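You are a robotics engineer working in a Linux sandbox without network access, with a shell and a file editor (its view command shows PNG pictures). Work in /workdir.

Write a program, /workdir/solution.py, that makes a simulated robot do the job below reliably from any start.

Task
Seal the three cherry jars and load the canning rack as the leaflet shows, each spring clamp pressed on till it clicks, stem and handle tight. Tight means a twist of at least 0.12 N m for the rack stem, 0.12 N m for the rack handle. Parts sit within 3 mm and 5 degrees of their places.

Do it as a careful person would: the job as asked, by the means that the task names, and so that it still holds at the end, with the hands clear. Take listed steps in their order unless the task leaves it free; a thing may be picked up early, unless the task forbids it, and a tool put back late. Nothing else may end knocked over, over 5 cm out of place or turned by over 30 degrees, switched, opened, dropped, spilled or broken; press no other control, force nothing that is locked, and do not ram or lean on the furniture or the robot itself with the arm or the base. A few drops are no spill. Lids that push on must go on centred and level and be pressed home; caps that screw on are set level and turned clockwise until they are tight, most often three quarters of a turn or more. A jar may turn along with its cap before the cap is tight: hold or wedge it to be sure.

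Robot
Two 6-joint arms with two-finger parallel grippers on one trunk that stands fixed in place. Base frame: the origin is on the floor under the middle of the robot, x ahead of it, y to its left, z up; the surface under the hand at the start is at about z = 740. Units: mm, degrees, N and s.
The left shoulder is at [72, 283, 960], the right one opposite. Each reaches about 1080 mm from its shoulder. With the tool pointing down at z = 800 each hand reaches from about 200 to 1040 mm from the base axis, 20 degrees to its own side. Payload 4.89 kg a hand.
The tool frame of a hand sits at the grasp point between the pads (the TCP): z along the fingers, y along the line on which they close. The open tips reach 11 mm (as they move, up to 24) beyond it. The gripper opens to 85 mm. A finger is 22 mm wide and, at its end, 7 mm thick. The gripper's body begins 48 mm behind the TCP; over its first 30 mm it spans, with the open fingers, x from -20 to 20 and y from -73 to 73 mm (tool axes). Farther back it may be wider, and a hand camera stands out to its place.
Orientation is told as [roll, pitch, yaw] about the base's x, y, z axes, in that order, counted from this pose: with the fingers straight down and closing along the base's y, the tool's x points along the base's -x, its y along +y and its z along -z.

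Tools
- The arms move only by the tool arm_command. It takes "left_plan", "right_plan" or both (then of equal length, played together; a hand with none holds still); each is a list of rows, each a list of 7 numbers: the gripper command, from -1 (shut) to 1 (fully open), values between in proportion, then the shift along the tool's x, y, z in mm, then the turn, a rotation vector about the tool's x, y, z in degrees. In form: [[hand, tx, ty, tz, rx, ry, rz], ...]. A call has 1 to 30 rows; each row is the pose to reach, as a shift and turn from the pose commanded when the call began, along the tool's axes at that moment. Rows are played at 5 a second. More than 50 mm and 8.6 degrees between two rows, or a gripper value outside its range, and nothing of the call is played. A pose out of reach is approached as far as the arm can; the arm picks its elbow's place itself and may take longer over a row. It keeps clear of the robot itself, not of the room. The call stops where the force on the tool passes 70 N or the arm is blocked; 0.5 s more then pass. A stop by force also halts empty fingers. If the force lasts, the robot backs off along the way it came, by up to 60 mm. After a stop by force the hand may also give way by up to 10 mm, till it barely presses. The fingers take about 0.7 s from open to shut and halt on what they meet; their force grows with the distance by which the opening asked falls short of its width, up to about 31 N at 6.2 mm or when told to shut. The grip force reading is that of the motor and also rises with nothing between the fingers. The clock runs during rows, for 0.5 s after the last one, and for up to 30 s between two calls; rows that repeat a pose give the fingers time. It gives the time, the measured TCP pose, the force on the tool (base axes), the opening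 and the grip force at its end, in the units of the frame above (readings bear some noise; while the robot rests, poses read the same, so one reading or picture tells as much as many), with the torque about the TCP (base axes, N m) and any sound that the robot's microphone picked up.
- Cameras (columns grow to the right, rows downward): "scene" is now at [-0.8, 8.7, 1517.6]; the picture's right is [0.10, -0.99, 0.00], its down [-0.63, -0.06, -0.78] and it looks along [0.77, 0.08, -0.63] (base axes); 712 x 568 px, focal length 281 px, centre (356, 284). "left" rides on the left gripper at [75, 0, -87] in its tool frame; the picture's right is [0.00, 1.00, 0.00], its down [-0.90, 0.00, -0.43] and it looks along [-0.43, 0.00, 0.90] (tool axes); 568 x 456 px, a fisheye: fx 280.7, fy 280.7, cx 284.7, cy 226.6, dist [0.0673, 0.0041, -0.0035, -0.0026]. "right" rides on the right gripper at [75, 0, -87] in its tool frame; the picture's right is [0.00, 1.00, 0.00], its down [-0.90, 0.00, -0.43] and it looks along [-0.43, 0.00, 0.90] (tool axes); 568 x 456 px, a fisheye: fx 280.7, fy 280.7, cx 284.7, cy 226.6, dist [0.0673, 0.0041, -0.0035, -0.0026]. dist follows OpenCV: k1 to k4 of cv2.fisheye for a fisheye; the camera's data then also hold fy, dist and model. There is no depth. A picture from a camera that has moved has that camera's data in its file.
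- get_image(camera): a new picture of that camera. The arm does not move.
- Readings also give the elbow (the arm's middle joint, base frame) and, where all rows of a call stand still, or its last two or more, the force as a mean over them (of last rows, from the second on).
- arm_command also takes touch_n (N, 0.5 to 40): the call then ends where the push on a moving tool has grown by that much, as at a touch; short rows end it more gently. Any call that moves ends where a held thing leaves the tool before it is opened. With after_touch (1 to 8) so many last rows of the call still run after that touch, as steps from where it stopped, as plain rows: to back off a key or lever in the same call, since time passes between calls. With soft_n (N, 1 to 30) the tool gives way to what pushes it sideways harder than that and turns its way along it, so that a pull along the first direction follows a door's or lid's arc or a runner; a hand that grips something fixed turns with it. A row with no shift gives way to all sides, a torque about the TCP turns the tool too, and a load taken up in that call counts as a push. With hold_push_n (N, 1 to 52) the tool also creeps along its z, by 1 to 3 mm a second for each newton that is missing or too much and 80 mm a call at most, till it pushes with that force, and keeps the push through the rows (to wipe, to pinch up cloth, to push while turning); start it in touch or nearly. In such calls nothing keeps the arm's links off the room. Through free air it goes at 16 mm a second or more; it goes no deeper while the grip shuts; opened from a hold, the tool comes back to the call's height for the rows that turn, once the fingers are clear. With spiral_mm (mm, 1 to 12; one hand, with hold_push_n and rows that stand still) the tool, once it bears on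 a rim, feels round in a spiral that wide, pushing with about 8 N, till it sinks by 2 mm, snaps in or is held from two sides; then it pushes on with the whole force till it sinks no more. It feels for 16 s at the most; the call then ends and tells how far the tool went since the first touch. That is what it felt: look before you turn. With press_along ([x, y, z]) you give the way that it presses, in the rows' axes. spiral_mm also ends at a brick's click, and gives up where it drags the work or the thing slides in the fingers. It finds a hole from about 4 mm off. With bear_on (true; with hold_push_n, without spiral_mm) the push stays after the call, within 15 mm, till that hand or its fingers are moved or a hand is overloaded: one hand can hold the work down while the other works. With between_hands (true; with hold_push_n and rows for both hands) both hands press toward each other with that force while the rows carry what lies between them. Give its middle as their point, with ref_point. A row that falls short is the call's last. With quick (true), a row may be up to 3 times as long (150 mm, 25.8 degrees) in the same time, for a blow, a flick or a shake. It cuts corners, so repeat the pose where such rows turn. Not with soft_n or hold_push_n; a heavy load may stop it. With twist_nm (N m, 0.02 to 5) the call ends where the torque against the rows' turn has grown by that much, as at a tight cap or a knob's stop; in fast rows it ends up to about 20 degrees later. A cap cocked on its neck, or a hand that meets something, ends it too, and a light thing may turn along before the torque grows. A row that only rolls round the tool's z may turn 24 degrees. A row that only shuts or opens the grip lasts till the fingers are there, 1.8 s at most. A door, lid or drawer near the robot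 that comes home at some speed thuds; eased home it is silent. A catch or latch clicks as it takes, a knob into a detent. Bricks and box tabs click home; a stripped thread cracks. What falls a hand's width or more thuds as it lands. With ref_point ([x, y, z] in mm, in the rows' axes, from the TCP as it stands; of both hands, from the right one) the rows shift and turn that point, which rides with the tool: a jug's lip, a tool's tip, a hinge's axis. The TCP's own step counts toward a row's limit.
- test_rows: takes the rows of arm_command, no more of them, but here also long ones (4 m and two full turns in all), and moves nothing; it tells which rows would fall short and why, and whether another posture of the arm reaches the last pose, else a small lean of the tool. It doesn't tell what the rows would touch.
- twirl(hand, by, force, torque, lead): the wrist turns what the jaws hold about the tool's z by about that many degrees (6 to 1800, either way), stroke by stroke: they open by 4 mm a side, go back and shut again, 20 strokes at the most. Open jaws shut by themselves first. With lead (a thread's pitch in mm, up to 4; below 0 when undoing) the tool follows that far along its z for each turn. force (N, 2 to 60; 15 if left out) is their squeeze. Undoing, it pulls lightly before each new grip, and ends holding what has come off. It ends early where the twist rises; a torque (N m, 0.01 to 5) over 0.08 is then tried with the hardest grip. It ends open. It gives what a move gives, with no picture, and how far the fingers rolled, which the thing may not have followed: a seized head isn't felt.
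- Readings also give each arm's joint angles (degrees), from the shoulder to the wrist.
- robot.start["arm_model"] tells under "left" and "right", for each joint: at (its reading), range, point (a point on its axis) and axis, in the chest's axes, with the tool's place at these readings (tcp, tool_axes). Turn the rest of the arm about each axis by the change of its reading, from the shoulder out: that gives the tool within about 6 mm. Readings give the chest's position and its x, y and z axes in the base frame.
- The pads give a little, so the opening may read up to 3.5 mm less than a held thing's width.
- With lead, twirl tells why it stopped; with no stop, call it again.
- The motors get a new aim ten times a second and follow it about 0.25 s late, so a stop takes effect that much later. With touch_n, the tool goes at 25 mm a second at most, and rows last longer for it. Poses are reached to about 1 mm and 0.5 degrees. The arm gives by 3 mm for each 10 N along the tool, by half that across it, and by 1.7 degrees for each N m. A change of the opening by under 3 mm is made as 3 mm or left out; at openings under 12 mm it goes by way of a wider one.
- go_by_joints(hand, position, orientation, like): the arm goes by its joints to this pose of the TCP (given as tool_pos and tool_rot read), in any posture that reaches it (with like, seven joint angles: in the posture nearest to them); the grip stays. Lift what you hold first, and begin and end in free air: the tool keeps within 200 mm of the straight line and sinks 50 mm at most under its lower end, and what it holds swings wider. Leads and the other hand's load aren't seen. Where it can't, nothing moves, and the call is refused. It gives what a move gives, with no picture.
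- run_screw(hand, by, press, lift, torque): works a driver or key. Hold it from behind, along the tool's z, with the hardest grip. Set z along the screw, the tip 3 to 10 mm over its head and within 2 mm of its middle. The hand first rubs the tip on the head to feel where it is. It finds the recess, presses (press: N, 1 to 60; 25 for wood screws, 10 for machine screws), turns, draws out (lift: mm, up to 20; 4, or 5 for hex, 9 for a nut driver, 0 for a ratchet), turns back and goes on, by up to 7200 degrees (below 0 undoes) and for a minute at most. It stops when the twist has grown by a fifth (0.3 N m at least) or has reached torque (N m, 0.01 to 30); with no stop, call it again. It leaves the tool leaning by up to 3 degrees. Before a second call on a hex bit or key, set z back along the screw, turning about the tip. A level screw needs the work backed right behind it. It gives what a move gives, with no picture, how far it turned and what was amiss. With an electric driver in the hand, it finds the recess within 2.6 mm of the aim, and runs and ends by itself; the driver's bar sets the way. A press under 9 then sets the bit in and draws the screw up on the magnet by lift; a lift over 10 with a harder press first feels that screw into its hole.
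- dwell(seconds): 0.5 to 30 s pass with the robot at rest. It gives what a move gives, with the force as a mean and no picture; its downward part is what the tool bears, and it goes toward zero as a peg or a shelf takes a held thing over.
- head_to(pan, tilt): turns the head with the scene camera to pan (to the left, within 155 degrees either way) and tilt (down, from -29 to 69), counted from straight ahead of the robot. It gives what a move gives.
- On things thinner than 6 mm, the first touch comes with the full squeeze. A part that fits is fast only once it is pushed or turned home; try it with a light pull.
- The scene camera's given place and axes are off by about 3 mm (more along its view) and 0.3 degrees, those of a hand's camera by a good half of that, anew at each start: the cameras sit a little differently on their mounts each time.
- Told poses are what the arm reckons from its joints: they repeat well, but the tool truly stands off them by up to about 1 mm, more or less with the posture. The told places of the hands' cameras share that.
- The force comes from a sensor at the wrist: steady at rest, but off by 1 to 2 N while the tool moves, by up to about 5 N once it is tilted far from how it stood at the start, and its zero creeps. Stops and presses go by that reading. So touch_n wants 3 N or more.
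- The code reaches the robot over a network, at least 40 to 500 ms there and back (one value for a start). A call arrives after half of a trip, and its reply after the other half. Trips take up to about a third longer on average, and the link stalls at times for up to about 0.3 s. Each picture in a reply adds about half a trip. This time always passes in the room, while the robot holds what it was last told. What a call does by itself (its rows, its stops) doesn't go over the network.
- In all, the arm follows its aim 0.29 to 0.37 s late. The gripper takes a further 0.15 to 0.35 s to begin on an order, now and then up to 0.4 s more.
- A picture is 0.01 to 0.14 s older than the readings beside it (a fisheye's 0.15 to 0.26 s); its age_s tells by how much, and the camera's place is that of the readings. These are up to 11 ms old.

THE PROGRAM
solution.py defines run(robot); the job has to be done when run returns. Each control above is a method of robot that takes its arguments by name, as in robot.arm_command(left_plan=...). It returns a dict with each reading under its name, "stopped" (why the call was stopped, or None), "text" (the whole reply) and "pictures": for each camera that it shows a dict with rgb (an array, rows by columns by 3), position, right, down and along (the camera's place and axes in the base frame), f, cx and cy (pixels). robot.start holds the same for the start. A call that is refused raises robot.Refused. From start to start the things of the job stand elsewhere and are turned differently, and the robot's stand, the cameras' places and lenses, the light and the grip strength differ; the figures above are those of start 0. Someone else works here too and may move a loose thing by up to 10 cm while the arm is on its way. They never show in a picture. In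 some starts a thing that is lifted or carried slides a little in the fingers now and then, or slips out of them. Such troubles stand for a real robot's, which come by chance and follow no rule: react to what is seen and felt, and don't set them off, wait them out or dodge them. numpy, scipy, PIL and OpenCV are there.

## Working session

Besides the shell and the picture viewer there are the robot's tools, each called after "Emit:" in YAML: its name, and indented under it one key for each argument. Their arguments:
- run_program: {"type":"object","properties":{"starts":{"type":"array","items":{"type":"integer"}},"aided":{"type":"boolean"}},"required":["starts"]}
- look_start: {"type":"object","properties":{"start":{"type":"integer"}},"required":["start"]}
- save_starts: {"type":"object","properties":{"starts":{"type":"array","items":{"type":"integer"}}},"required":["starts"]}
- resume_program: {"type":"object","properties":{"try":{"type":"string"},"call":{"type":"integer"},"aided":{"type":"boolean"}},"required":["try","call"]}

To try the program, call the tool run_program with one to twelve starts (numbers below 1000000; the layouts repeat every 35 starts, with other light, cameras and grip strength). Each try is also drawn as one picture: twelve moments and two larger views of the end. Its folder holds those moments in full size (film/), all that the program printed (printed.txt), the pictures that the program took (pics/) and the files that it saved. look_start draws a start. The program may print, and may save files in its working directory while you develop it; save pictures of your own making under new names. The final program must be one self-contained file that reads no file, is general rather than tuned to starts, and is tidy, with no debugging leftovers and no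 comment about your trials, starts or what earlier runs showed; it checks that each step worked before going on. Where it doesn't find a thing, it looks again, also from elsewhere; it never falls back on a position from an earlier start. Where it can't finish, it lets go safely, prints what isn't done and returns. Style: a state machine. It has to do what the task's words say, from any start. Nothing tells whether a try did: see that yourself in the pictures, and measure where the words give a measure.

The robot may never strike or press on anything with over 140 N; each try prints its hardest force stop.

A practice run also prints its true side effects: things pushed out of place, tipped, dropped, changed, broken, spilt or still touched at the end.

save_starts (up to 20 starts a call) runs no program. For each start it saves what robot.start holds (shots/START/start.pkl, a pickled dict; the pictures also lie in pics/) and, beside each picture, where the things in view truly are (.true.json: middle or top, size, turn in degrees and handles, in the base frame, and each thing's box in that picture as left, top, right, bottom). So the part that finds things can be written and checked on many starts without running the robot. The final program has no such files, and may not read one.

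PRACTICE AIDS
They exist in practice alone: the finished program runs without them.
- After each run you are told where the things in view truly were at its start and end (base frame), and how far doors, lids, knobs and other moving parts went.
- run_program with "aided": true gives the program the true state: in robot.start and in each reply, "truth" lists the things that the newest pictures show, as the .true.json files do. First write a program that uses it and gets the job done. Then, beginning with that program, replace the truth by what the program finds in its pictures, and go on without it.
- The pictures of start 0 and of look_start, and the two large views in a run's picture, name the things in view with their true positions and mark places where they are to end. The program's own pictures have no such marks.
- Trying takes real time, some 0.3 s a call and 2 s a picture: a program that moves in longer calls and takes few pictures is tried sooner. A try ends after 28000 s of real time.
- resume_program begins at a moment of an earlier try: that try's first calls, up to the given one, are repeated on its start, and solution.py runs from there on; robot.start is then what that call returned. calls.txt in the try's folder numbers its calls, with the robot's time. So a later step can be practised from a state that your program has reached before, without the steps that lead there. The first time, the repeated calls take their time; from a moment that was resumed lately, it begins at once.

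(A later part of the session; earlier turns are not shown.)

```bash
cd /workdir; cat src/70_bench.py
```

```text
# --------------------------------------------------------------------------- looking and handling

STOCK = {'left': {JAR: 3, RING: 3, LID: 3}, 'right': {WHEEL: 1, HANDLE: 1, STEM: 1, CLAMP: 3}}
SWEEPS = (250, 0, 0), (200, 50, -50), (200, -20, 60)    # the camera's distance, and a shift of the views
HOVER, BESIDE_RACK = 65, 180
SHUT = Hold((0, 0, 0), 0, (), gap=0)


class Bench:
    """What is known of the things on the table, and the moves that look at them and handle them."""

    def __init__(self, robot):
        self.arms = self.left, self.right = Arm(robot, 'left'), Arm(robot, 'right')
        self.active = None
        self.boards, self.rack = [], None
        self.loose = []         # parts that are not in their places
        self.mounted = []       # parts in their places, in the rack's frame
        self.sweeps, self.rounds = Counter(), 0
        self.misgrips = Counter()
        self.blocked = []       # places where something was in the way of putting a part down

    # ---- what stands where

    def on_rack(self, kind=None):
        return [part.carried_by(self.rack.p, self.rack.R) for part in self.mounted if kind in (None, part.kind)]

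    def note_mounted(self, part):
        """Notes a part as being on the rack, in place of what was known of it."""
        part = part.within(self.rack.p, self.rack.R)
        same = [k for k, other in enumerate(self.mounted) if other.kind is part.kind and apart(other.p, part.p) < 25]
        if same:
            self.mounted[same[0]] = part
        else:
            self.mounted.append(part)

    def note_unmounted(self, part):
        part = part.within(self.rack.p, self.rack.R)
        self.mounted = [other for other in self.mounted if other.kind is not part.kind or apart(other.p, part.p) > 25]

    def forget(self, arm, thing):
        """Counts a part as missing, so that it is looked for anew, first of all where it was."""
        same = [other for other in self.loose if other.kind is thing.kind]
        self.loose.remove(min(same, key=lambda other: apart(other.middle, thing.middle)))
        arm.lost = thing.middle

    def missing(self, arm, kind):
        """How many parts of a kind are not accounted for."""
        return STOCK[arm.side][kind] - sum(thing.kind is kind for thing in self.mounted + self.loose)

    def relief(self, without=None):
        things = self.loose + ([self.rack] + self.on_rack() if self.rack else [])
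        carried = {arm.load.kind for arm in self.arms if arm.load} & {RACK}
        things = [thing for thing in things if thing is not without and thing.kind not in carried]
        return Relief(things, self.boards, TABLE if self.boards else TALLEST)

    def ground(self):
        return Ground(self.boards, [self.rack] + self.on_rack())

    def free_place(self, candidates, radius):
        """The first of some places on the bare table with enough room round it, or else the roomiest."""
        taken = np.vstack([thing.place(thing.kind.skin) for thing in self.loose + self.boards + [self.rack]
                           if thing is not self.rack or radius < 100] + self.blocked)
        return max(candidates, key=lambda place: min(radius, np.linalg.norm((taken - place)[:, :2], axis=1).min()))

    def spare_place(self, arm):
        """A place in front of an arm's board where a part can be put down and taken anew."""
        board = self.boards[arm is self.right]
        return self.free_place([board.p + vec(-x, y * arm.sign, 0) for x in (255, 290) for y in (0, 60, 120, -50)], 99)

    # ---- moving

    def use(self, arm):
        """Makes room for an arm by parking the other."""
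        for other in self.arms:
            if other is not arm and self.active is not arm:
                self.park(other)
        self.active = arm

    def park(self, arm):
        self.travel(arm, vec(420, 460 * arm.sign, 1000), tool_axes(0))

    def travel(self, arm, p, R, rest=0):
        """Goes to a pose, or as near over it as is free, high enough to clear all on the way.

        A load stays as low as it can; an empty hand also allows for things having been shifted.
        """
        relief = self.relief()
        poses = [(arm.p, arm.R)] + arm.line((arm.p, arm.R), (p, R), 15)
        far = not arm.load and (apart(arm.p, p) > 15 or angle_apart(arm.R, R) > 20)
        shiftable = [thing for thing in self.loose
                     if far and thing.kind is not STEM and any(apart(thing.p, q) < 220 for q, _ in poses)]
        floor = max([BOARD_TOP] + [thing.place(thing.kind.skin)[:, 2].max() for thing in shiftable]) + 10
        lowest, level = 0, 0
        for q, Q in poses:
            points = carried_points(arm, q, Q)
            lowest = q[2] + 14 - relief.headroom(points, 14)
            level = max(level, lowest, q[2] + floor - points[:, 2].min())
        p = at_height(p, max(p[2], lowest))
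        if level > arm.p[2] + 2:
            arm.move(arm.within_reach(at_height(arm.p, level), arm.R))
        if level > p[2] + 2:
            arm.move(arm.within_reach(at_height(p, level), R), R)
        arm.move(p, R, rest=rest)

    def set_jaws(self, arm, width):
        """Opens or shuts an empty hand, which first goes up if the fingers could meet something."""
        if arm.width != width:
            swept = np.vstack([carried_points(arm, arm.p, arm.R, opening) for opening in np.linspace(arm.opening, width, 4)])
            rise = 10 - self.relief().headroom(swept, 10)
            if rise > 2:
                arm.move(arm.within_reach(arm.p + rise * Z, arm.R))
            arm.jaws(width)

    def come_to_rack(self, arm, p, R):
        """Carries the load to the rack's side and up to a pose's height. Tells whether the rack is still in its place."""
        if apart(arm.p, self.rack.p) < BESIDE_RACK - 40:
            return True
        inward = unit(at_height(self.rack.p - arm.p, 0))
        beside = self.rack.p - BESIDE_RACK * inward
        turned = (turn(Z, angle) @ R for angle in sorted(range(-180, 180, 10), key=abs))
        q = at_height(beside, p[2])
        R = next((Q for Q in turned if in_view(q, Q, self.rack.p - 60 * inward) and arm.reaches(q, Q, 6)), R)
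        self.travel(arm, at_height(beside, arm.p[2]), R)
        arm.move(at_height(beside, max(p[2], arm.p[2])), rest=2)
        return shows_rack(arm.picture(), self.rack)

    # ---- looking

    def look(self, arm, point, distance=170, yaw=None):
        self.use(arm)
        self.travel(arm, *view_pose(arm, point, self.relief(), distance, yaw), rest=2)
        return arm.picture()

    def sweep(self, arm):
        """Pictures of an arm's side of the table, taken from other places each time."""
        distance, ahead, outward = SWEEPS[self.sweeps[arm] % len(SWEEPS)]
        self.sweeps[arm] += 1
        self.use(arm)
        self.set_jaws(arm, OPEN)
        xs = 470, 590, 710, 830, 930
        outer, inner = (470, 250) if arm is self.left else (-290, -70)
        points = [vec(x, outer, TABLE) for x in xs] + [vec(x, inner, TABLE) for x in xs[::-1]]
        return [self.look(arm, point + vec(ahead, outward * arm.sign, 0), distance, 0) for point in points]

    def look_round(self, arm, point, radius, count, distance):
        """Pictures from round about a point, taken from other places each time."""
        self.use(arm)
        self.set_jaws(arm, OPEN)
        self.rounds += 1
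        return [self.look(arm, point + offset, distance) for offset in circle(radius, 0, count, 37 * self.rounds)]

    def side_of(self, arm):
        x, y, _ = self.boards[arm is self.right].p
        ys = sorted((y + 280 * arm.sign, y - 400 * arm.sign))
        return vec(x - 370, ys[0]), vec(x + 275, ys[1])

    def take_stock(self, pictures):
        """Finds the parts on one arm's side."""
        arm = pictures[0].arm
        for kind, count in STOCK[arm.side].items():
            found = find(kind, count, pictures, self.ground(), self.loose + [self.rack], self.side_of(arm))
            self.loose += [thing for thing in found[:count] if thing.score > 1]

    def search(self, arm, kind):
        """Looks for missing parts: where one was lost, over the arm's side of the table, and round the rack."""
        distance = 200 if kind in (RING, LID, CLAMP) else 250
        lost, arm.lost = arm.lost, None
        if lost is not None:
            lost = at_height(lost, TABLE)
            self.pick_out(kind, self.look_round(arm, lost, 55, 4, distance), (lost - 170, lost + 170))
        if self.missing(arm, kind):
            self.pick_out(kind, self.sweep(arm), self.side_of(arm))
        if self.missing(arm, kind):
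            middle = self.rack.p
            self.pick_out(kind, self.look_round(arm, middle, 110, 6, distance + 20), (middle - 330, middle + 330))

    def pick_out(self, kind, pictures, area):
        """Notes those missing parts that the pictures show and two closer looks bear out."""
        arm = pictures[0].arm
        count = self.missing(arm, kind)
        for thing in find(kind, count, pictures, self.ground(), self.loose + self.on_rack(kind), area)[:count + 2]:
            if self.missing(arm, kind):
                self.loose.append(thing)
                closer = [self.look_closely(arm, thing), self.look_closely(arm, thing, 45 * arm.R[:, 1])]
                seen = self.look_anew(thing, closer)
                if seen is None or seen.score < 1:
                    self.loose.pop()

    def follow_rack(self, pictures, guess=None):
        """Brings the rack's pose up to date, and tells whether the pictures allowed that."""
        rack = fit_rack(pictures, guess or self.rack)
        if rack:
            self.rack = posed(RACK, at_height(rack.p, PLATE_TOP), self.rack.yaw + wrap(rack.yaw - self.rack.yaw, 120))
        return rack is not None

    def locate_rack(self, arm):
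        """Finds the rack where it last was, or else round about. Returns the pictures that show it."""
        pictures = [self.look(arm, self.rack.p, 210)]
        if self.follow_rack(pictures):
            return pictures
        for offsets in ([], [(-70, 0), (70, 0)], [(0, -90), (0, 90)]):
            pictures += [self.look(arm, self.rack.p + vec(x, y, 0), 280) for x, y in offsets]
            if self.follow_rack(pictures, spot_rack(pictures, self.rack.p - 240, self.rack.p + 240)):
                return pictures
        raise Failed('the rack is not to be seen')

    def calibrate(self, arm):
        """Finds how a hand's camera sits on its mount, from views of the rack's holes."""
        self.locate_rack(arm)
        views = (-150, 170), (-80, 200), (0, 150), (70, 200), (140, 160)
        pictures = [self.look(arm, self.rack.p + 25 * heading(2 * yaw), distance, yaw) for yaw, distance in views]
        if not fit_rack(pictures, self.rack, calibrate=True):
            raise Failed(f'the {arm.side} camera does not make out the rack')

    def inspect(self, arm, kind, skip):
        """Looks closely at a part of a kind, skipping some of the handiest, and searches anew if it is gone."""
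        for _ in range(3):
            known = [thing for thing in self.loose if thing.kind is kind]
            if not known:
                break
            known.sort(key=lambda thing: apart(thing.p, self.rack.p) + 200 * (thing.p[0] > self.boards[0].p[0] - 220))
            thing = known[0 if apart(known[0].middle, self.rack.p) < 150 and skip < 3 else skip % len(known)]
            pictures = [self.look_closely(arm, thing)]
            seen = self.look_anew(thing, pictures)
            if seen:
                return seen, pictures
            self.forget(arm, thing)
            self.search(arm, kind)
        raise Failed(f'no {kind.name} is to be found')

    def look_closely(self, arm, thing, aside=0.0):
        self.use(arm)
        self.set_jaws(arm, OPEN)
        return self.look(arm, thing.middle + aside, 190 if thing.kind in (JAR, STEM, WHEEL) else 160)

    def look_anew(self, thing, pictures):
        """Brings a loose thing's pose up to date. None if the newest picture does not show it there."""
        ground = self.ground()
        seen = max(refit(thing, pictures, ground, 8), examine(thing, pictures, ground), key=score_of)
        if agreement(seen, pictures[-1:]) < 0.85:
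            return None
        self.loose[self.loose.index(thing)] = seen
        return seen

    # ---- taking and putting down

    def plan(self, arm, thing, goals, lean):
        """A grip that brings a thing to one of the goals, or else nearer to that: upright, or to where there is room.

        Returns the grip, and the thing's own direction that is then to point up on the table (None for the goals).
        """
        relief = self.relief(without=thing)
        options = grips(arm, thing, relief)
        if thing.tilt < 4 or thing.kind in (STEM, RING):
            for grip in options:
                mounts = grip.hold.mounts and lean_at(grip.load, goals[0]) <= lean
                if mounts and best_goal(arm, grip.load, grip.hold, goals, relief):
                    return grip, None
        place = self.spare_place(arm)
        detour = 60 if thing.middle[0] > place[0] + 60 else 1000    # a part that lies in the open gains nothing by one
        ways = [(grip, up) for grip in options for up in sideways(grip.load) + [Z] * (thing.kind is not STEM)]
        leans = [angle_between(grip.load.R @ up, -Z) for grip, up in ways]
        costs = [grip.cost + 25 * self.misgrips[grip.hold] + detour * (up is not Z) for grip, up in ways]
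        for drop, k in product((0, 6), np.argsort(np.add(costs, np.divide(leans, 2)))):
            grip, up = ways[k]
            if leans[k] < 58 and best_goal(arm, grip.load, grip.hold, stood_on(grip.load, place + drop * Z, up), relief):
                return grip, up
        raise Failed(f'there is no room to take the {thing.kind.name}')

    def fetch(self, arm, kind, goals, lean, skip):
        """Takes a part so that it can go to one of the goals, putting it down and taking it anew if need be."""
        for _ in range(6):
            thing, pictures = self.inspect(arm, kind, skip)
            skip = 0
            between_jars = apart(thing.middle, self.rack.p) < 125 and thing.middle[2] < PLATE_TOP + 30
            if between_jars and not grips(arm, thing, self.relief(without=thing)):
                self.drag_out(arm, thing)
                continue
            try:
                up = self.take(arm, thing, pictures, goals, lean)
            finally:
                self.forget(arm, thing)
            if up is None:
                return
            self.put_aside(arm, up)
        raise Failed(f'the {kind.name} cannot be taken the right way')

    def take(self, arm, thing, pictures, goals, lean):
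        """Hovers over a thing until a new picture leaves the plan as it is, and takes it. Returns the plan's direction."""
        name = thing.kind.name
        grip, up = self.plan(arm, thing, goals, lean)
        for _ in range(3):
            self.hover(arm, grip)
            pictures.append(arm.picture())
            thing = self.look_anew(thing, pictures) or self.look_anew(thing, pictures + [self.look_closely(arm, thing)])
            if thing is None:
                raise Failed(f'the {name} is no longer where it was')
            last, (grip, up) = grip, self.plan(arm, thing, goals, lean)
            if grip.hold is last.hold and apart(grip.p, last.p) < 8 and angle_apart(grip.R, last.R) < 20:
                break
        try:
            self.grasp(arm, grip)
        except Failed:
            self.misgrips[grip.hold] += 1
            raise
        return up

    def drag_out(self, arm, thing):
        """Draws a part out from between the jars, under the tips of the shut fingers."""
        relief, skin = self.relief(without=thing), thing.place(thing.kind.skin)
        outward = unit(at_height(thing.middle - self.rack.p, 0))
        spots = sorted(skin, key=lambda spot: 0.15 * apart(spot, thing.middle + 8 * outward) - spot[2])[:120:4]
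        turns = [tool_axes(bearing(outward) + yaw, lean, bearing(-outward)) for lean in (22, 30, 14, 38) for yaw in (0, 180)]
        poses = ((spot - 11 * unit(R[:, 0] * -R[2, 0]) - tip_reach(0) * R[:, 2], R) for spot in spots for R in turns)
        p, R = next((pose for pose in poses if relief.room(arm, *pose, SHUT)), (None, None))
        if p is None:
            raise Failed(f'there is no room to reach the {thing.kind.name}')
        way = outward * max(25, 112 - apart(thing.middle, self.rack.p))
        self.set_jaws(arm, 0)
        self.travel(arm, p + HOVER * Z, R)
        if arm.feel_down(p + 10 * Z, R, 5, 5) or not arm.feel_down(p - 6 * Z, R):
            raise Failed(f'the fingers do not find the {thing.kind.name}')
        arm.play([(share * way @ R, np.zeros(3)) for share in np.arange(1, 21) / 20], hold_push_n=5)
        arm.move(arm.p + HOVER * Z, step=12)
        self.loose[self.loose.index(thing)] = thing.moved(way)

    def hover(self, arm, grip):
        self.set_jaws(arm, grip.hold.opening)
        self.travel(arm, grip.p + HOVER * Z, grip.R, rest=2)

    def grasp(self, arm, grip):
        """Comes straight down on a grip, shuts the fingers and lifts the thing off."""
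        thing = grip.load.carried_by(grip.p, grip.R)
        name = thing.kind.name
        self.hover(arm, grip)
        if arm.feel_down(grip.p + 12 * Z, grip.R, 5, 5):
            raise Failed(f'the fingers met something on their way to the {name}')
        outward = unit(at_height(grip.p - thing.middle, 0))
        for shift in (0, 0.8, 1.6) if thing.kind is RING else (0,):     # a ring's tab hardly stands out from the rails
            p = grip.p + shift * outward
            arm.line_up(at_height(p, arm.p[2]), grip.R, 0.3 if shift else 0.5)
            if not arm.feel_down(p - grip.further * Z, grip.R, 2, 3.5) or arm.p[2] < p[2] + 2:
                break
            arm.move(arm.p + 6 * Z)
        else:
            raise Failed(f'the fingers met something beside the {name}')
        arm.jaws(0)
        if not max(1, grip.hold.width - 4.5) < arm.opening < grip.hold.width + 5:
            raise Failed(f'the fingers did not close on the {name}')
        arm.load, arm.hold = thing.within(arm.p, arm.R), grip.hold
        arm.load.p[1] = grip.load.p[1]
        arm.move(arm.p + 30 * Z, step=6)

    def touch_down(self, arm, goals):
        """Brings the load down toward one of some poses on the table until it or a fingertip touches."""
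        relief, name = self.relief(), arm.load.kind.name
        raised = ([goal.moved(rise * Z) for goal in goals] for rise in (0, 3, 8))
        goal = next(filter(None, (best_goal(arm, arm.load, arm.hold, poses, relief) for poses in raised)), None)
        if goal is None:
            raise Failed(f'there is no room to put the {name} down')
        p, R = tool_for(arm.load, goal)
        early = 10 + SLIDES.get(arm.load.kind, 0)
        self.travel(arm, p + (early + 10) * Z, R)
        if arm.feel_down(p + early * Z, R, 5, 5) or not arm.feel_down(p - 12 * Z, R, 2, 3.5):
            self.blocked.append(goal.middle)
            raise Failed(f'the {name} does not meet the table where it should')
        return goal

    def put_aside(self, arm, up):
        """Puts the load down with this direction of its own pointing up; an upright stem goes back into its socket."""
        place = self.boards[1].place(SOCKET_AT) if arm.load.kind is STEM and up is Z else self.spare_place(arm)
        goal = self.touch_down(arm, stood_on(arm.load, place, up))
        self.release(arm)
        self.loose.append(goal)

    def measure_stem(self, arm):
        """Finds how the stem hangs in the fingers: how low by touching the table, and how slanted by a picture."""
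        goal = self.touch_down(arm, stood_on(arm.load, self.spare_place(arm), Z))
        stem = Thing(STEM, at_height(goal.p, TABLE), goal.R).within(arm.p, arm.R)
        arm.move(arm.p + 25 * Z, step=10, rest=2)
        stem, pictures, closing = stem.carried_by(arm.p, arm.R), [arm.picture()], arm.R[:, 1]
        axes = np.column_stack([np.cross(closing, Z), closing, Z])
        seen = max((fit(stem.moved(shift * axes[:, 0], turn(closing, slant)), pictures, (4, 0.3, 0.1, 1, 6, 1), 8, axes)
                    for shift in (-6, 0, 6) for slant in (-20, -10, 0, 10, 20)), key=score_of)
        arm.load = seen.within(arm.p, arm.R)

    def release(self, arm):
        arm.jaws(arm.hold.opening)
        arm.move(arm.p + 20 * Z, step=10)
        arm.move(arm.p + (HOVER - 20) * Z, rest=2)


def sideways(load):
    """A load's own directions that may point up when it is put on its side; a lid so that it then topples upright."""
    across = Y if load.kind is CLAMP else unit(np.cross(Z, load.R[1]))
    ups = [unit(way + 0.33 * Z) if load.kind is LID else way for way in (across, -across)]
    return [] if load.kind in (RING, WHEEL) else ups
```

```bash
cd /workdir; cat src/30_camera.py src/40_fit.py src/45_parts.py
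```

```text
# --------------------------------------------------------------------------- pictures

TABLE = 740.0
BOARD_TOP = TABLE + 8


def box(xs, ys, zs):
    return np.array([(x, y, z) for x in xs for y in ys for z in zs], float)


def finger_shapes(opening):
    """The corners of the pads and links of both fingers, in the tool's frame."""
    tip, face = tip_reach(opening), opening / 2
    pad = box((-11, 11), (face, face + 8), (tip - 38, tip))
    links = np.vstack([box((-14, 14), (face - 1, face + 31), (tip - 58, tip - 35)), box((-20, 20), (8, 68), (-80,))])
    return [shape * (1, side, 1) for shape in (pad, links) for side in (1, -1)]


class Picture:
    """A picture of a hand's fisheye camera, with the part that the gripper leaves free."""

    def __init__(self, data, arm):
        self.arm, self.rgb = arm, data['rgb']
        self.told_position = vec(*data['position'])
        self.told_axes = np.array([data['right'], data['down'], data['along']], float)
        self.focal = vec(data['f'], data.get('fy', data['f']))
        self.centre, self.distortion = vec(data['cx'], data['cy']), data['dist']
        self.mount(arm.lens)
        rows, columns = np.indices(self.rgb.shape[:2])
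        free = ((np.hypot(columns - data['cx'], rows - data['cy']) < 305) & (rows < 380)).astype(np.uint8)
        for shape in finger_shapes(arm.opening):
            corners = self.project(arm.p + shape @ arm.R.T)
            cv2.fillConvexPoly(free, cv2.convexHull(corners.astype(np.int32)), 0)
        self.free = cv2.erode(free, np.ones((9, 9)), borderType=cv2.BORDER_CONSTANT, borderValue=0)
        self.brightness = float(np.percentile(self.rgb.max(2)[self.free > 0], 70))

    def mount(self, lens):
        """Corrects the told camera pose by a shift and a turn in the camera's own axes."""
        self.position = self.told_position + lens[:3] @ self.told_axes
        self.axes = turn(lens[3:6], 1) @ self.told_axes

    def project(self, points):
        q = (points - self.position) @ self.axes.T
        radius = np.hypot(q[..., 0], q[..., 1]) + 1e-9
        theta = np.minimum(np.arctan2(radius, q[..., 2]), 1.5)
        k, t2 = self.distortion, theta * theta
        bent = theta * (1 + t2 * (k[0] + t2 * (k[1] + t2 * (k[2] + t2 * k[3]))))
        return self.centre + self.focal * q[..., :2] * (bent / radius)[..., None]

    def colours(self, pixels):
        """The colours at a two-dimensional array of pixel positions."""
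        return cv2.remap(self.rgb.astype(np.float32), pixels.astype(np.float32), None, cv2.INTER_CUBIC).clip(0, 255)

    def shows(self, pixels):
        columns = np.clip(np.rint(pixels[..., 0]), 0, self.free.shape[1] - 1).astype(int)
        rows = np.clip(np.rint(pixels[..., 1]), 0, self.free.shape[0] - 1).astype(int)
        return self.free[rows, columns] > 0


class Map:
    """A level grid onto which pictures are projected; its rows run along x, its columns along y."""

    def __init__(self, low, high, cell):
        self.low, self.cell = vec(*low[:2]), cell
        self.shape = tuple(np.ceil((vec(*high[:2]) - self.low) / cell).astype(int))
        self.xy = self.low + np.moveaxis(np.indices(self.shape), 0, -1) * cell

    def fuse(self, pictures, z, cue):
        """The mean of cue(top-down colours, picture) over the pictures, near and steep views counting most."""
        points = np.dstack([self.xy, np.full(self.shape, z)])
        total, weights = 0, np.full(self.shape + (1,), 0.02, np.float32)
        for picture in pictures:
            pixels = picture.project(points)
            sight = points - picture.position
            steepness = np.abs(sight[..., 2]) / np.linalg.norm(sight, axis=2)
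            weight = (picture.shows(pixels) * steepness ** 6).astype(np.float32)[..., None]
            if weight.max() > 0.02:
                total = total + weight * np.atleast_3d(cue(picture.colours(pixels), picture))
                weights += weight
        return (total / weights).astype(np.float32)

    def match(self, layers, template, yaws):
        """Slides a template over the layers. Returns the best score of each cell and its yaw.

        template(yaw) gives level offsets and, for each, the layer to read.
        """
        pad = math.ceil(max(np.abs(template(yaw)[0]).max() for yaw in yaws) / self.cell) + 1
        padded = [np.pad(layers[..., k], pad) for k in range(layers.shape[2])]
        best, best_yaw = np.full(self.shape, -1e9, np.float32), np.zeros(self.shape, np.float32)
        for yaw in yaws:
            offsets, channels = template(yaw)
            score = np.zeros(self.shape, np.float32)
            for (i, j), k in zip(np.rint(offsets[:, :2] / self.cell).astype(int) + pad, channels):
                score += padded[k][i:i + self.shape[0], j:j + self.shape[1]]
            score /= len(offsets)
            best_yaw[score > best] = yaw
            np.maximum(best, score, out=best)
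        return best, best_yaw

    def peaks(self, score, spacing, floor, count):
        """The cells of the highest peaks that stand at least `spacing` apart."""
        score, found = score.copy(), []
        while len(found) < count and score.max() > floor:
            cell = np.unravel_index(score.argmax(), score.shape)
            found.append(cell)
            score[np.linalg.norm(self.xy - self.xy[cell], axis=2) < spacing] = -1e9
        return found


def ramp(value, low, high):
    return np.clip((value - low) / (high - low), 0, 1)


def log_ratio(rgb, a, b):
    return np.log((rgb[..., a] + 8) / (rgb[..., b] + 8))


def blur(image, sigma):
    return cv2.GaussianBlur(image, (0, 0), sigma)


# --------------------------------------------------------------------------- fitting shapes to edges
#
# A cue turns colour profiles, taken across a contour from the inside outward,
# into the strength of the edge that the contour should show.

def change(profiles):
    return profiles[:, 2:-6] - profiles[:, 6:-2]


def level_of(profiles):
    return profiles.mean((1, 2))[:, None] + 25


def any_edge(rgb):
    return np.linalg.norm(change(rgb), axis=2) / level_of(rgb) / 0.13


def faint_edge(rgb):
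    return any_edge(rgb) * 2.4


def dark_inside(rgb):
    return -change(rgb[..., 1]) / level_of(rgb) / 0.16


def orange_inside(rgb):
    return change(rgb[..., 0] - rgb[..., 1]) / level_of(rgb) / 0.10


def wood_inside(rgb):
    return change(rgb @ np.float32([1, -0.7, -0.3])) / level_of(rgb) / 0.02


def bright_line(rgb):
    grey = rgb @ np.float32([0.15, 0.3, 0.55])
    sides = grey[:, :-8], grey[:, 8:]
    return (grey[:, 4:-4] - 0.3 * np.minimum(*sides) - 0.7 * np.maximum(*sides)) / level_of(rgb) / 0.06


def circle(radius, z, count=36, start=0.0):
    return np.array([at_height(radius * heading(start + 360 * k / count), z) for k in range(count)])


def lathe(*profile, count=24):
    return np.vstack([circle(radius, z, count) for radius, z in profile])


def along(corners, spacing, closed=False):
    """Evenly spaced points on a polyline, and its direction at each."""
    corners = np.vstack([corners, corners[:1]]) if closed else np.asarray(corners, float)
    legs = np.diff(corners, axis=0)
    ends = np.concatenate([[0], np.cumsum(np.linalg.norm(legs, axis=1))])
    count = max(1, round(ends[-1] / spacing))
    stations = (np.arange(count) + 0.5) * ends[-1] / count
    leg = np.searchsorted(ends, stations) - 1
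    return corners[leg] + unit(legs[leg]) * (stations - ends[leg])[:, None], unit(legs[leg])


class Line:
    """A contour fixed on a part. Its inside lies to the left, as seen from above the part."""

    def __init__(self, corners, cue, closed=True, spacing=4.0, facing=None):
        self.points, self.tangents = along(corners, spacing, closed)
        self.cue, self.facing = cue, facing

    def seen_from(self, eye):
        rays = unit(self.points - eye)
        across = np.cross(rays, self.tangents) * (1 if eye[2] > self.points[0, 2] else -1)
        keep = np.linalg.norm(across, axis=1) > 0.45
        if self.facing is not None:
            keep &= (-rays @ np.atleast_2d(self.facing).T).max(1) > 0.55
        return self.points[keep], unit(across[keep])


class Outline:
    """The silhouette of a convex solid, without the stretch that another solid covers.

    It counts only where the line of sight makes at least the angle `aslant` with the part's axis.
    """

    def __init__(self, corners, cue, spacing=4.0, hidden_by=None, aslant=0):
        self.corners, self.cue, self.spacing, self.hidden_by, self.aslant = corners, cue, spacing, hidden_by, aslant

    def seen_from(self, eye):
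        middle = self.corners.mean(0)
        view = swing(middle - eye, Z + 1e-6 * X)

        def flat(points):
            q = (points - eye) @ view.T
            return (q[:, :2] / q[:, 2:] * 1000).astype(np.float32)

        hull = cv2.convexHull(flat(self.corners), returnPoints=False)[:, 0]
        points, tangents = along(self.corners[hull], self.spacing, closed=True)
        across = np.cross(unit(points - eye), tangents)
        keep = (np.linalg.norm(across, axis=1) > 0.45) & (angle_between(eye - middle, Z) >= self.aslant)
        if self.hidden_by is not None:
            cover = cv2.convexHull(flat(self.hidden_by))
            keep &= np.array([cv2.pointPolygonTest(cover, tuple(map(float, q)), True) < -3 for q in flat(points)])
        across *= np.sign(np.sum(across * (points - middle), axis=1, keepdims=True))
        return points[keep], unit(across[keep])


@dataclass(eq=False)
class Hold:
    """A way to take a part, in the part's own frame."""
    point: tuple                # lies midway between the pads
    width: float
    depths: tuple               # how far the fingertips go below the point, best first
    across: tuple = ()          # the ways the fingers may close; none for any way round the axis
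    gap: float = 7.0            # room left between each pad and the part
    lean: float = 55.0          # how far the fingers may lean
    mounts: bool = True         # whether the part can go onto the rack from this hold
    gropes: bool = False        # whether the fingers go on toward the best depth until they touch what the part lies on
    asides: tuple = (0,)        # how far off the middle the open fingers may stand, to drag the part as they shut
    skews: tuple = (0,)         # how far askew they may stand, to turn the part as they shut

    @property
    def opening(self):
        return self.width + 2 * self.gap


@dataclass(eq=False)
class Kind:
    """A kind of part, described about the middle of its foot as it stands upright."""
    name: str
    contours: list
    skin: np.ndarray
    middle: np.ndarray
    holds: list = field(default_factory=list)
    least: tuple = (0.2,)       # the least share of its contours that a real part shows, standing and lying
    pale: np.ndarray = None     # points at which neither red nor orange can show


@dataclass(eq=False)
class Thing:
    kind: Kind
    p: np.ndarray
    R: np.ndarray
    score: float = 0.0

    def place(self, points):
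        return self.p + points @ self.R.T

    def moved(self, shift=0.0, spin=np.eye(3)):
        """A copy that is turned about its middle and shifted."""
        return Thing(self.kind, self.middle + shift + spin @ (self.p - self.middle), spin @ self.R, self.score)

    def within(self, p, R):
        """A copy that is told in the frame of a hand or of the rack."""
        return Thing(self.kind, (self.p - p) @ R, R.T @ self.R)

    def carried_by(self, p, R):
        """The reverse of within."""
        return Thing(self.kind, p + R @ self.p, R @ self.R)

    @property
    def middle(self):
        return self.place(self.kind.middle)

    @property
    def tilt(self):
        return angle_between(self.R[:, 2], Z)

    @property
    def lies(self):
        return 45 < self.tilt < 135

    @property
    def yaw(self):
        return bearing(self.R[:, 0])


def edge_candidates(thing, picture, reach):
    """For each visible contour point: its place, its outward direction, and the edges found along that."""
    eye = (picture.position - thing.p) @ thing.R
    pixel = np.linalg.norm(eye - thing.kind.middle) / picture.focal[0]
    half = math.ceil(reach / pixel * 2) + 5
    steps = np.arange(-half, half + 1) * pixel / 2
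    found = []
    for contour in thing.kind.contours:
        points, outward = contour.seen_from(eye)
        points, outward = thing.place(points), outward @ thing.R.T
        keep = picture.shows(picture.project(points))
        if not keep.any():
            continue
        points, outward = points[keep], outward[keep]
        sideways = np.cross(outward, unit(points - picture.position))[:, None] * pixel * 1.3
        line = points[:, None] + outward[:, None] * steps[:, None]
        raw = contour.cue(sum(picture.colours(picture.project(line + k * sideways)) for k in (-1, 0, 1)) / 3)
        before, here, after = raw[:, :-2], raw[:, 1:-1], raw[:, 2:]
        peak = (here > before) & (here >= after) & (here > 0) & picture.shows(picture.project(line[:, 5:-5]))
        offsets = steps[5:-5] + pixel / 4 * peak * (after - before) / np.maximum(2 * here - before - after, 1e-6)
        found.append((points, outward, offsets, peak * here ** 2 / (here ** 2 + 1)))
    if not found:
        return None
    return (*(np.concatenate(part) for part in zip(*found)), max(0.55, 0.8 * pixel))


def agreement(thing, pictures):
    """How well the pictures show the thing's contours where they should be; a real part scores 1 or more."""
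    total, count = 0.0, 10
    for picture in pictures:
        candidates = edge_candidates(thing, picture, 3)
        if candidates:
            _, _, offsets, strengths, width = candidates
            total += (strengths * np.exp(-0.5 * (offsets / width) ** 2)).max(1).sum()
            count += len(offsets)
    if thing.kind.pale is not None:
        colours = [picture.colours(picture.project(thing.place(thing.kind.pale))[None]) for picture in pictures]
        total *= max(0, 1 - 4 * np.mean(log_ratio(np.vstack(colours), 0, 1) > 0.45))
    return float(total / count / thing.kind.least[-1 if thing.lies else 0])


def fit(thing, pictures, slack, reach=8.0, axes=np.eye(3)):
    """Moves a thing until its contours lie on the pictures' edges.

    slack tells how far it may be off: three shifts and three turns, along the given axes.
    """
    start = thing
    stiffness = np.diag(1 / np.square(np.concatenate([slack[:3], np.radians(slack[3:])])))
    for spread in (reach / 2, reach / 4, reach / 8):
        views = [view for view in (edge_candidates(thing, p, max(3, 2.2 * spread)) for p in pictures) if view]
        rows = [np.hstack([outward @ axes, np.cross(points - thing.middle, outward) @ axes])
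                for points, outward, *_ in views]
        drift = np.concatenate([(thing.middle - start.middle) @ axes, np.radians(turn_vector(thing.R @ start.R.T)) @ axes])
        x = np.zeros(6)
        for sigma in np.geomspace(spread, spread / 2, 7):
            normal, pull = stiffness.copy(), -stiffness @ drift
            for jacobian, (_, _, offsets, strengths, width) in zip(rows, views):
                near = strengths * np.exp(-0.5 * ((offsets - (jacobian @ x)[:, None]) / max(sigma, width)) ** 2)
                weight = 0.35 / (width ** 2 + 0.25 * sigma ** 2) / (near.sum(1) + 0.25)
                normal += (jacobian.T * near.sum(1) * weight) @ jacobian
                pull += jacobian.T @ ((near * offsets).sum(1) * weight)
            x = np.linalg.solve(normal, pull)
        thing = thing.moved(axes @ x[:3], turn(axes @ x[3:], math.degrees(1)))
    thing.score = agreement(thing, pictures)
    return thing


# --------------------------------------------------------------------------- the parts' shapes

def solid(*profile):
    """Points on the surface of a turned part, close enough together for collision checks."""
    outline, _ = along([(radius, 0, z) for radius, z in profile], 3)
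    stations = [(radius, z) for radius, _, z in outline] + list(profile)
    return np.vstack([circle(radius, z, max(1, round(radius * 1.8))) for radius, z in stations])


def filled(xs, ys, zs, spacing=3):
    return box(*(np.linspace(low, high, math.ceil((high - low) / spacing) + 1) for low, high in (xs, ys, zs)))


def make_jar():
    body = (24, 0), (26, 3), (26, 62)
    contours = [Outline(lathe((24, 4), (24, 57)), dark_inside),
                Line(circle(18.5, 68), dark_inside, spacing=3, facing=Z),
                Outline(lathe(*body), any_edge, hidden_by=lathe((28, 63), (28, 66))),
                Outline(lathe((28, 63), (28, 66)), any_edge),
                Outline(lathe((21.5, 66), (21.5, 74)), any_edge, hidden_by=lathe((28, 63), (28, 66)))]
    skin = solid((0, 0), *body, (28, 63), (28, 66), (21.5, 66), (21.5, 74), (0, 74))
    holds = [Hold((0, 0, 64.5), 56, (19,), lean=20), Hold((0, 0, 33), 52, (16,), gap=9, mounts=False)]
    return Kind('jar', contours, skin, 35 * Z, holds, (0.3,))


def make_ring():
    rim = [at_height(28 * heading(angle), 2) for angle in np.linspace(11, 349, 36)]
    tab = [(27.5, -5, 2), (36, -5, 2), (36, 5, 2), (27.5, 5, 2)]
    contours = [Line(rim, orange_inside, closed=False), Line(circle(22.5, 2)[::-1], orange_inside),
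                Line(tab, orange_inside, closed=False, spacing=1.2)]
    skin = np.vstack([solid((25, 0), (28, 0), (28, 2), (25, 2)), filled((28, 36), (-5, 5), (0, 2))])
    groping = dict(depths=(4.5, -0.3, -2.5, -5), gap=6, lean=12, gropes=True)
    holds = [Hold((43.5, 0, 1), 10, across=(Y,), **groping),
             *(Hold(25 * way + Z, 6, across=(way,), mounts=False, **groping) for way in map(heading, range(60, 301, 30)))]
    return Kind('ring', contours, skin, 1 * Z, holds, (0.35,))


def make_lid():
    contours = [Outline(lathe((28, 0.5), (28, 10), count=36), faint_edge, spacing=2.5),
                Line(circle(21.75, 5.5), faint_edge, spacing=8)]
    holds = [Hold((0, 0, 6), 56, (3.5, 1.5), gap=6, lean=20), Hold((0, 0, 6), 56, (3, 1.5), gap=6, lean=61, mounts=False)]
    skin = solid((25, 0), (28, 0), (28, 11), (0, 11))
    return Kind('lid', contours, skin, 6 * Z, holds, (0.35,), pale=lathe((8, 8), (16, 8), (24, 8)))


def make_clamp():
    half = [(6, 26), (16, 33.5), (24, 33.5), (29.5, 27), (29.5, 9), (27.3, 6), (30, 0)]
    profile = np.array([(-x, 0, z) for x, z in half[::-1]] + [(x, 0, z) for x, z in half], float)
    contours = []
    for side in (Y, -Y):
        contours += [Line(profile + 7 * side, bright_line, closed=False, spacing=2, facing=side),
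                     Line(profile + 7 * side, any_edge, closed=False, spacing=6, facing=-side),
                     Line(profile[3:-3] + 7 * side, any_edge, closed=False, spacing=2.5, facing=(Z, -Z))]
    contours += [Line([corner - 7 * Y, corner + 7 * Y], any_edge, closed=False, facing=(Z, -Z)) for corner in profile[3:-3]]
    strip = np.vstack([along(profile, 2.5)[0], profile])
    lying = dict(depths=(5, 2.5, 0), gap=5, mounts=False, asides=(0, -2.5, 2.5))
    wedged = dict(lying, asides=(0, -2, 2, -3.5, 3.5), skews=(0, -8, 8, -15, 15))
    holds = [Hold((0, 0, 28), 14, (4, 1), (Y,), gap=6, lean=20),
             Hold((0, 0, 15), 60, (5, 2.5), (X,), gap=9, mounts=False),
             Hold((0, 0, 15), 60, across=(X,), **lying),
             Hold((0, 0, 28), 4.5, across=(Z,), lean=20, **lying),
             Hold((0, 0, 24), 60, across=(X,), **wedged),
             Hold((0, 0, 33), 60, across=(X,), lean=12, **lying),
             *(Hold((x, 0, 13), 3, across=(X,), lean=12, **lying) for x in (-28.5, 28.5)),
             *(Hold((x, 0, 17), 34, across=(unit(vec(-x, 0, 140)),), lean=12, **lying) for x in (-26, 26))]
    return Kind('clamp', contours, np.vstack([strip + y * Y for y in np.linspace(-7, 7, 5)]), 21 * Z, holds, (0.47, 0.34))


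def make_wheel():
    contours = [Outline(lathe((60, 0), (60, 3.5), count=48), any_edge, spacing=6),
                Line(circle(49.5, 2, 48)[::-1], any_edge, spacing=8),
                Line(circle(12, 11.5), any_edge, spacing=3), Line(circle(4.2, 12), any_edge, spacing=2)]
    spokes = []
    for angle in range(0, 360, 60):
        for side in (-2.5, 2.5):
            contours.append(Line(np.array([(17, side, 2.5), (46, side, 2.5)]) @ turn(Z, angle).T, any_edge, False, 6))
        spokes.append(filled((12, 50), (-2.5, 2.5), (0, 3.5)) @ turn(Z, angle).T)
    skin = np.vstack([solid((50, 0), (60, 0), (60, 3.5), (50, 3.5)), solid((12, 0), (12, 12), (4, 12)), *spokes])
    return Kind('wheel', contours, skin, 3 * Z, [Hold((0, 0, 8.5), 24, (3,), gap=6, lean=20)], (0.45,))


def make_handle():
    knob, neck = ((9.5, 11), (19.4, 18), (19.4, 29), (16.5, 32)), ((9, 0), (9, 12))
    contours = [Outline(lathe(*knob), dark_inside, 2.5, hidden_by=lathe(*neck)),
                Outline(lathe(*neck), dark_inside, 2, hidden_by=lathe(*knob))]
    holds = [Hold((0, 0, 23.5), 38, (9.5, 6), gap=7.5)]
    return Kind('handle', contours, solid((4, 0), neck[0], *knob, (0, 32)), 21 * Z, holds, (0.39,))


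def make_stem():
    hexagon = np.vstack([circle(11.2, z, 6) for z in (52, 87)])
    thread, shaft = lathe((4, 87), (4, 107.5), count=12), lathe((7, 12), (7, 52))
    contours = [Outline(hexagon, dark_inside, 2, hidden_by=thread), Outline(thread, any_edge, 2.5, hidden_by=hexagon),
                Outline(shaft, any_edge, 2.5, hidden_by=hexagon, aslant=40),
                Outline(lathe((8.7, 0), (8.7, 12)), any_edge, 1.5, hidden_by=shaft, aslant=40)]
    skin = solid((8.7, 0), (8.7, 12), (7, 12), (7, 52), (10.5, 52), (10.5, 87), (4, 87), (4, 108), (0, 108))
    holds = [Hold((0, 0, 69), 20, (16, 7), tuple(heading(angle) for angle in (30, 90, 150))),
             Hold((0, 0, 40), 14, (5, 2), lean=20, mounts=False)]
    return Kind('stem', contours, skin, 58 * Z, holds, (0.4,))


def make_board(blocks=()):
    def rectangle(x, y, length, width, z):
        return np.array([(x + a * length / 2, y + b * width / 2, z) for a, b in ((-1, -1), (1, -1), (1, 1), (-1, 1))])
    top = rectangle(0, 0, 299, 260, 8)
    contours = [Line(top, wood_inside, spacing=10)] + [Line(rectangle(x, 75, 27.5, 52, 33.5), any_edge) for x in blocks]
    return Kind('board', contours, top, 8 * Z)


BOARDS_FROM_EDGE, HALF_TABLE = 430, 587     # from between the boards to the table's near edge, and to its sides
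BLOCKS_AT, SOCKET_AT = (-110, -55, 0), vec(100, 75, 8)
BOARD_FACE = filled((-150, 150), (-130, 130), (8, 8), 2)
RAILS = np.vstack([filled((x - 26, x + 26), (y - 3, y + 3), (16, 16), 2) for x in (-100, 0, 100) for y in (-13, 13)])
HOLDERS = np.vstack([solid((13, 33.5), (0, 33.5)) + at_height(SOCKET_AT, 0),
                     *(filled((x - 14, x + 14), (49, 101), (33.5, 33.5)) for x in BLOCKS_AT)])

JAR, RING, LID, CLAMP = make_jar(), make_ring(), make_lid(), make_clamp()
WHEEL, HANDLE, STEM = make_wheel(), make_handle(), make_stem()
BOARD, PARTS_BOARD = make_board(), make_board(BLOCKS_AT)
```

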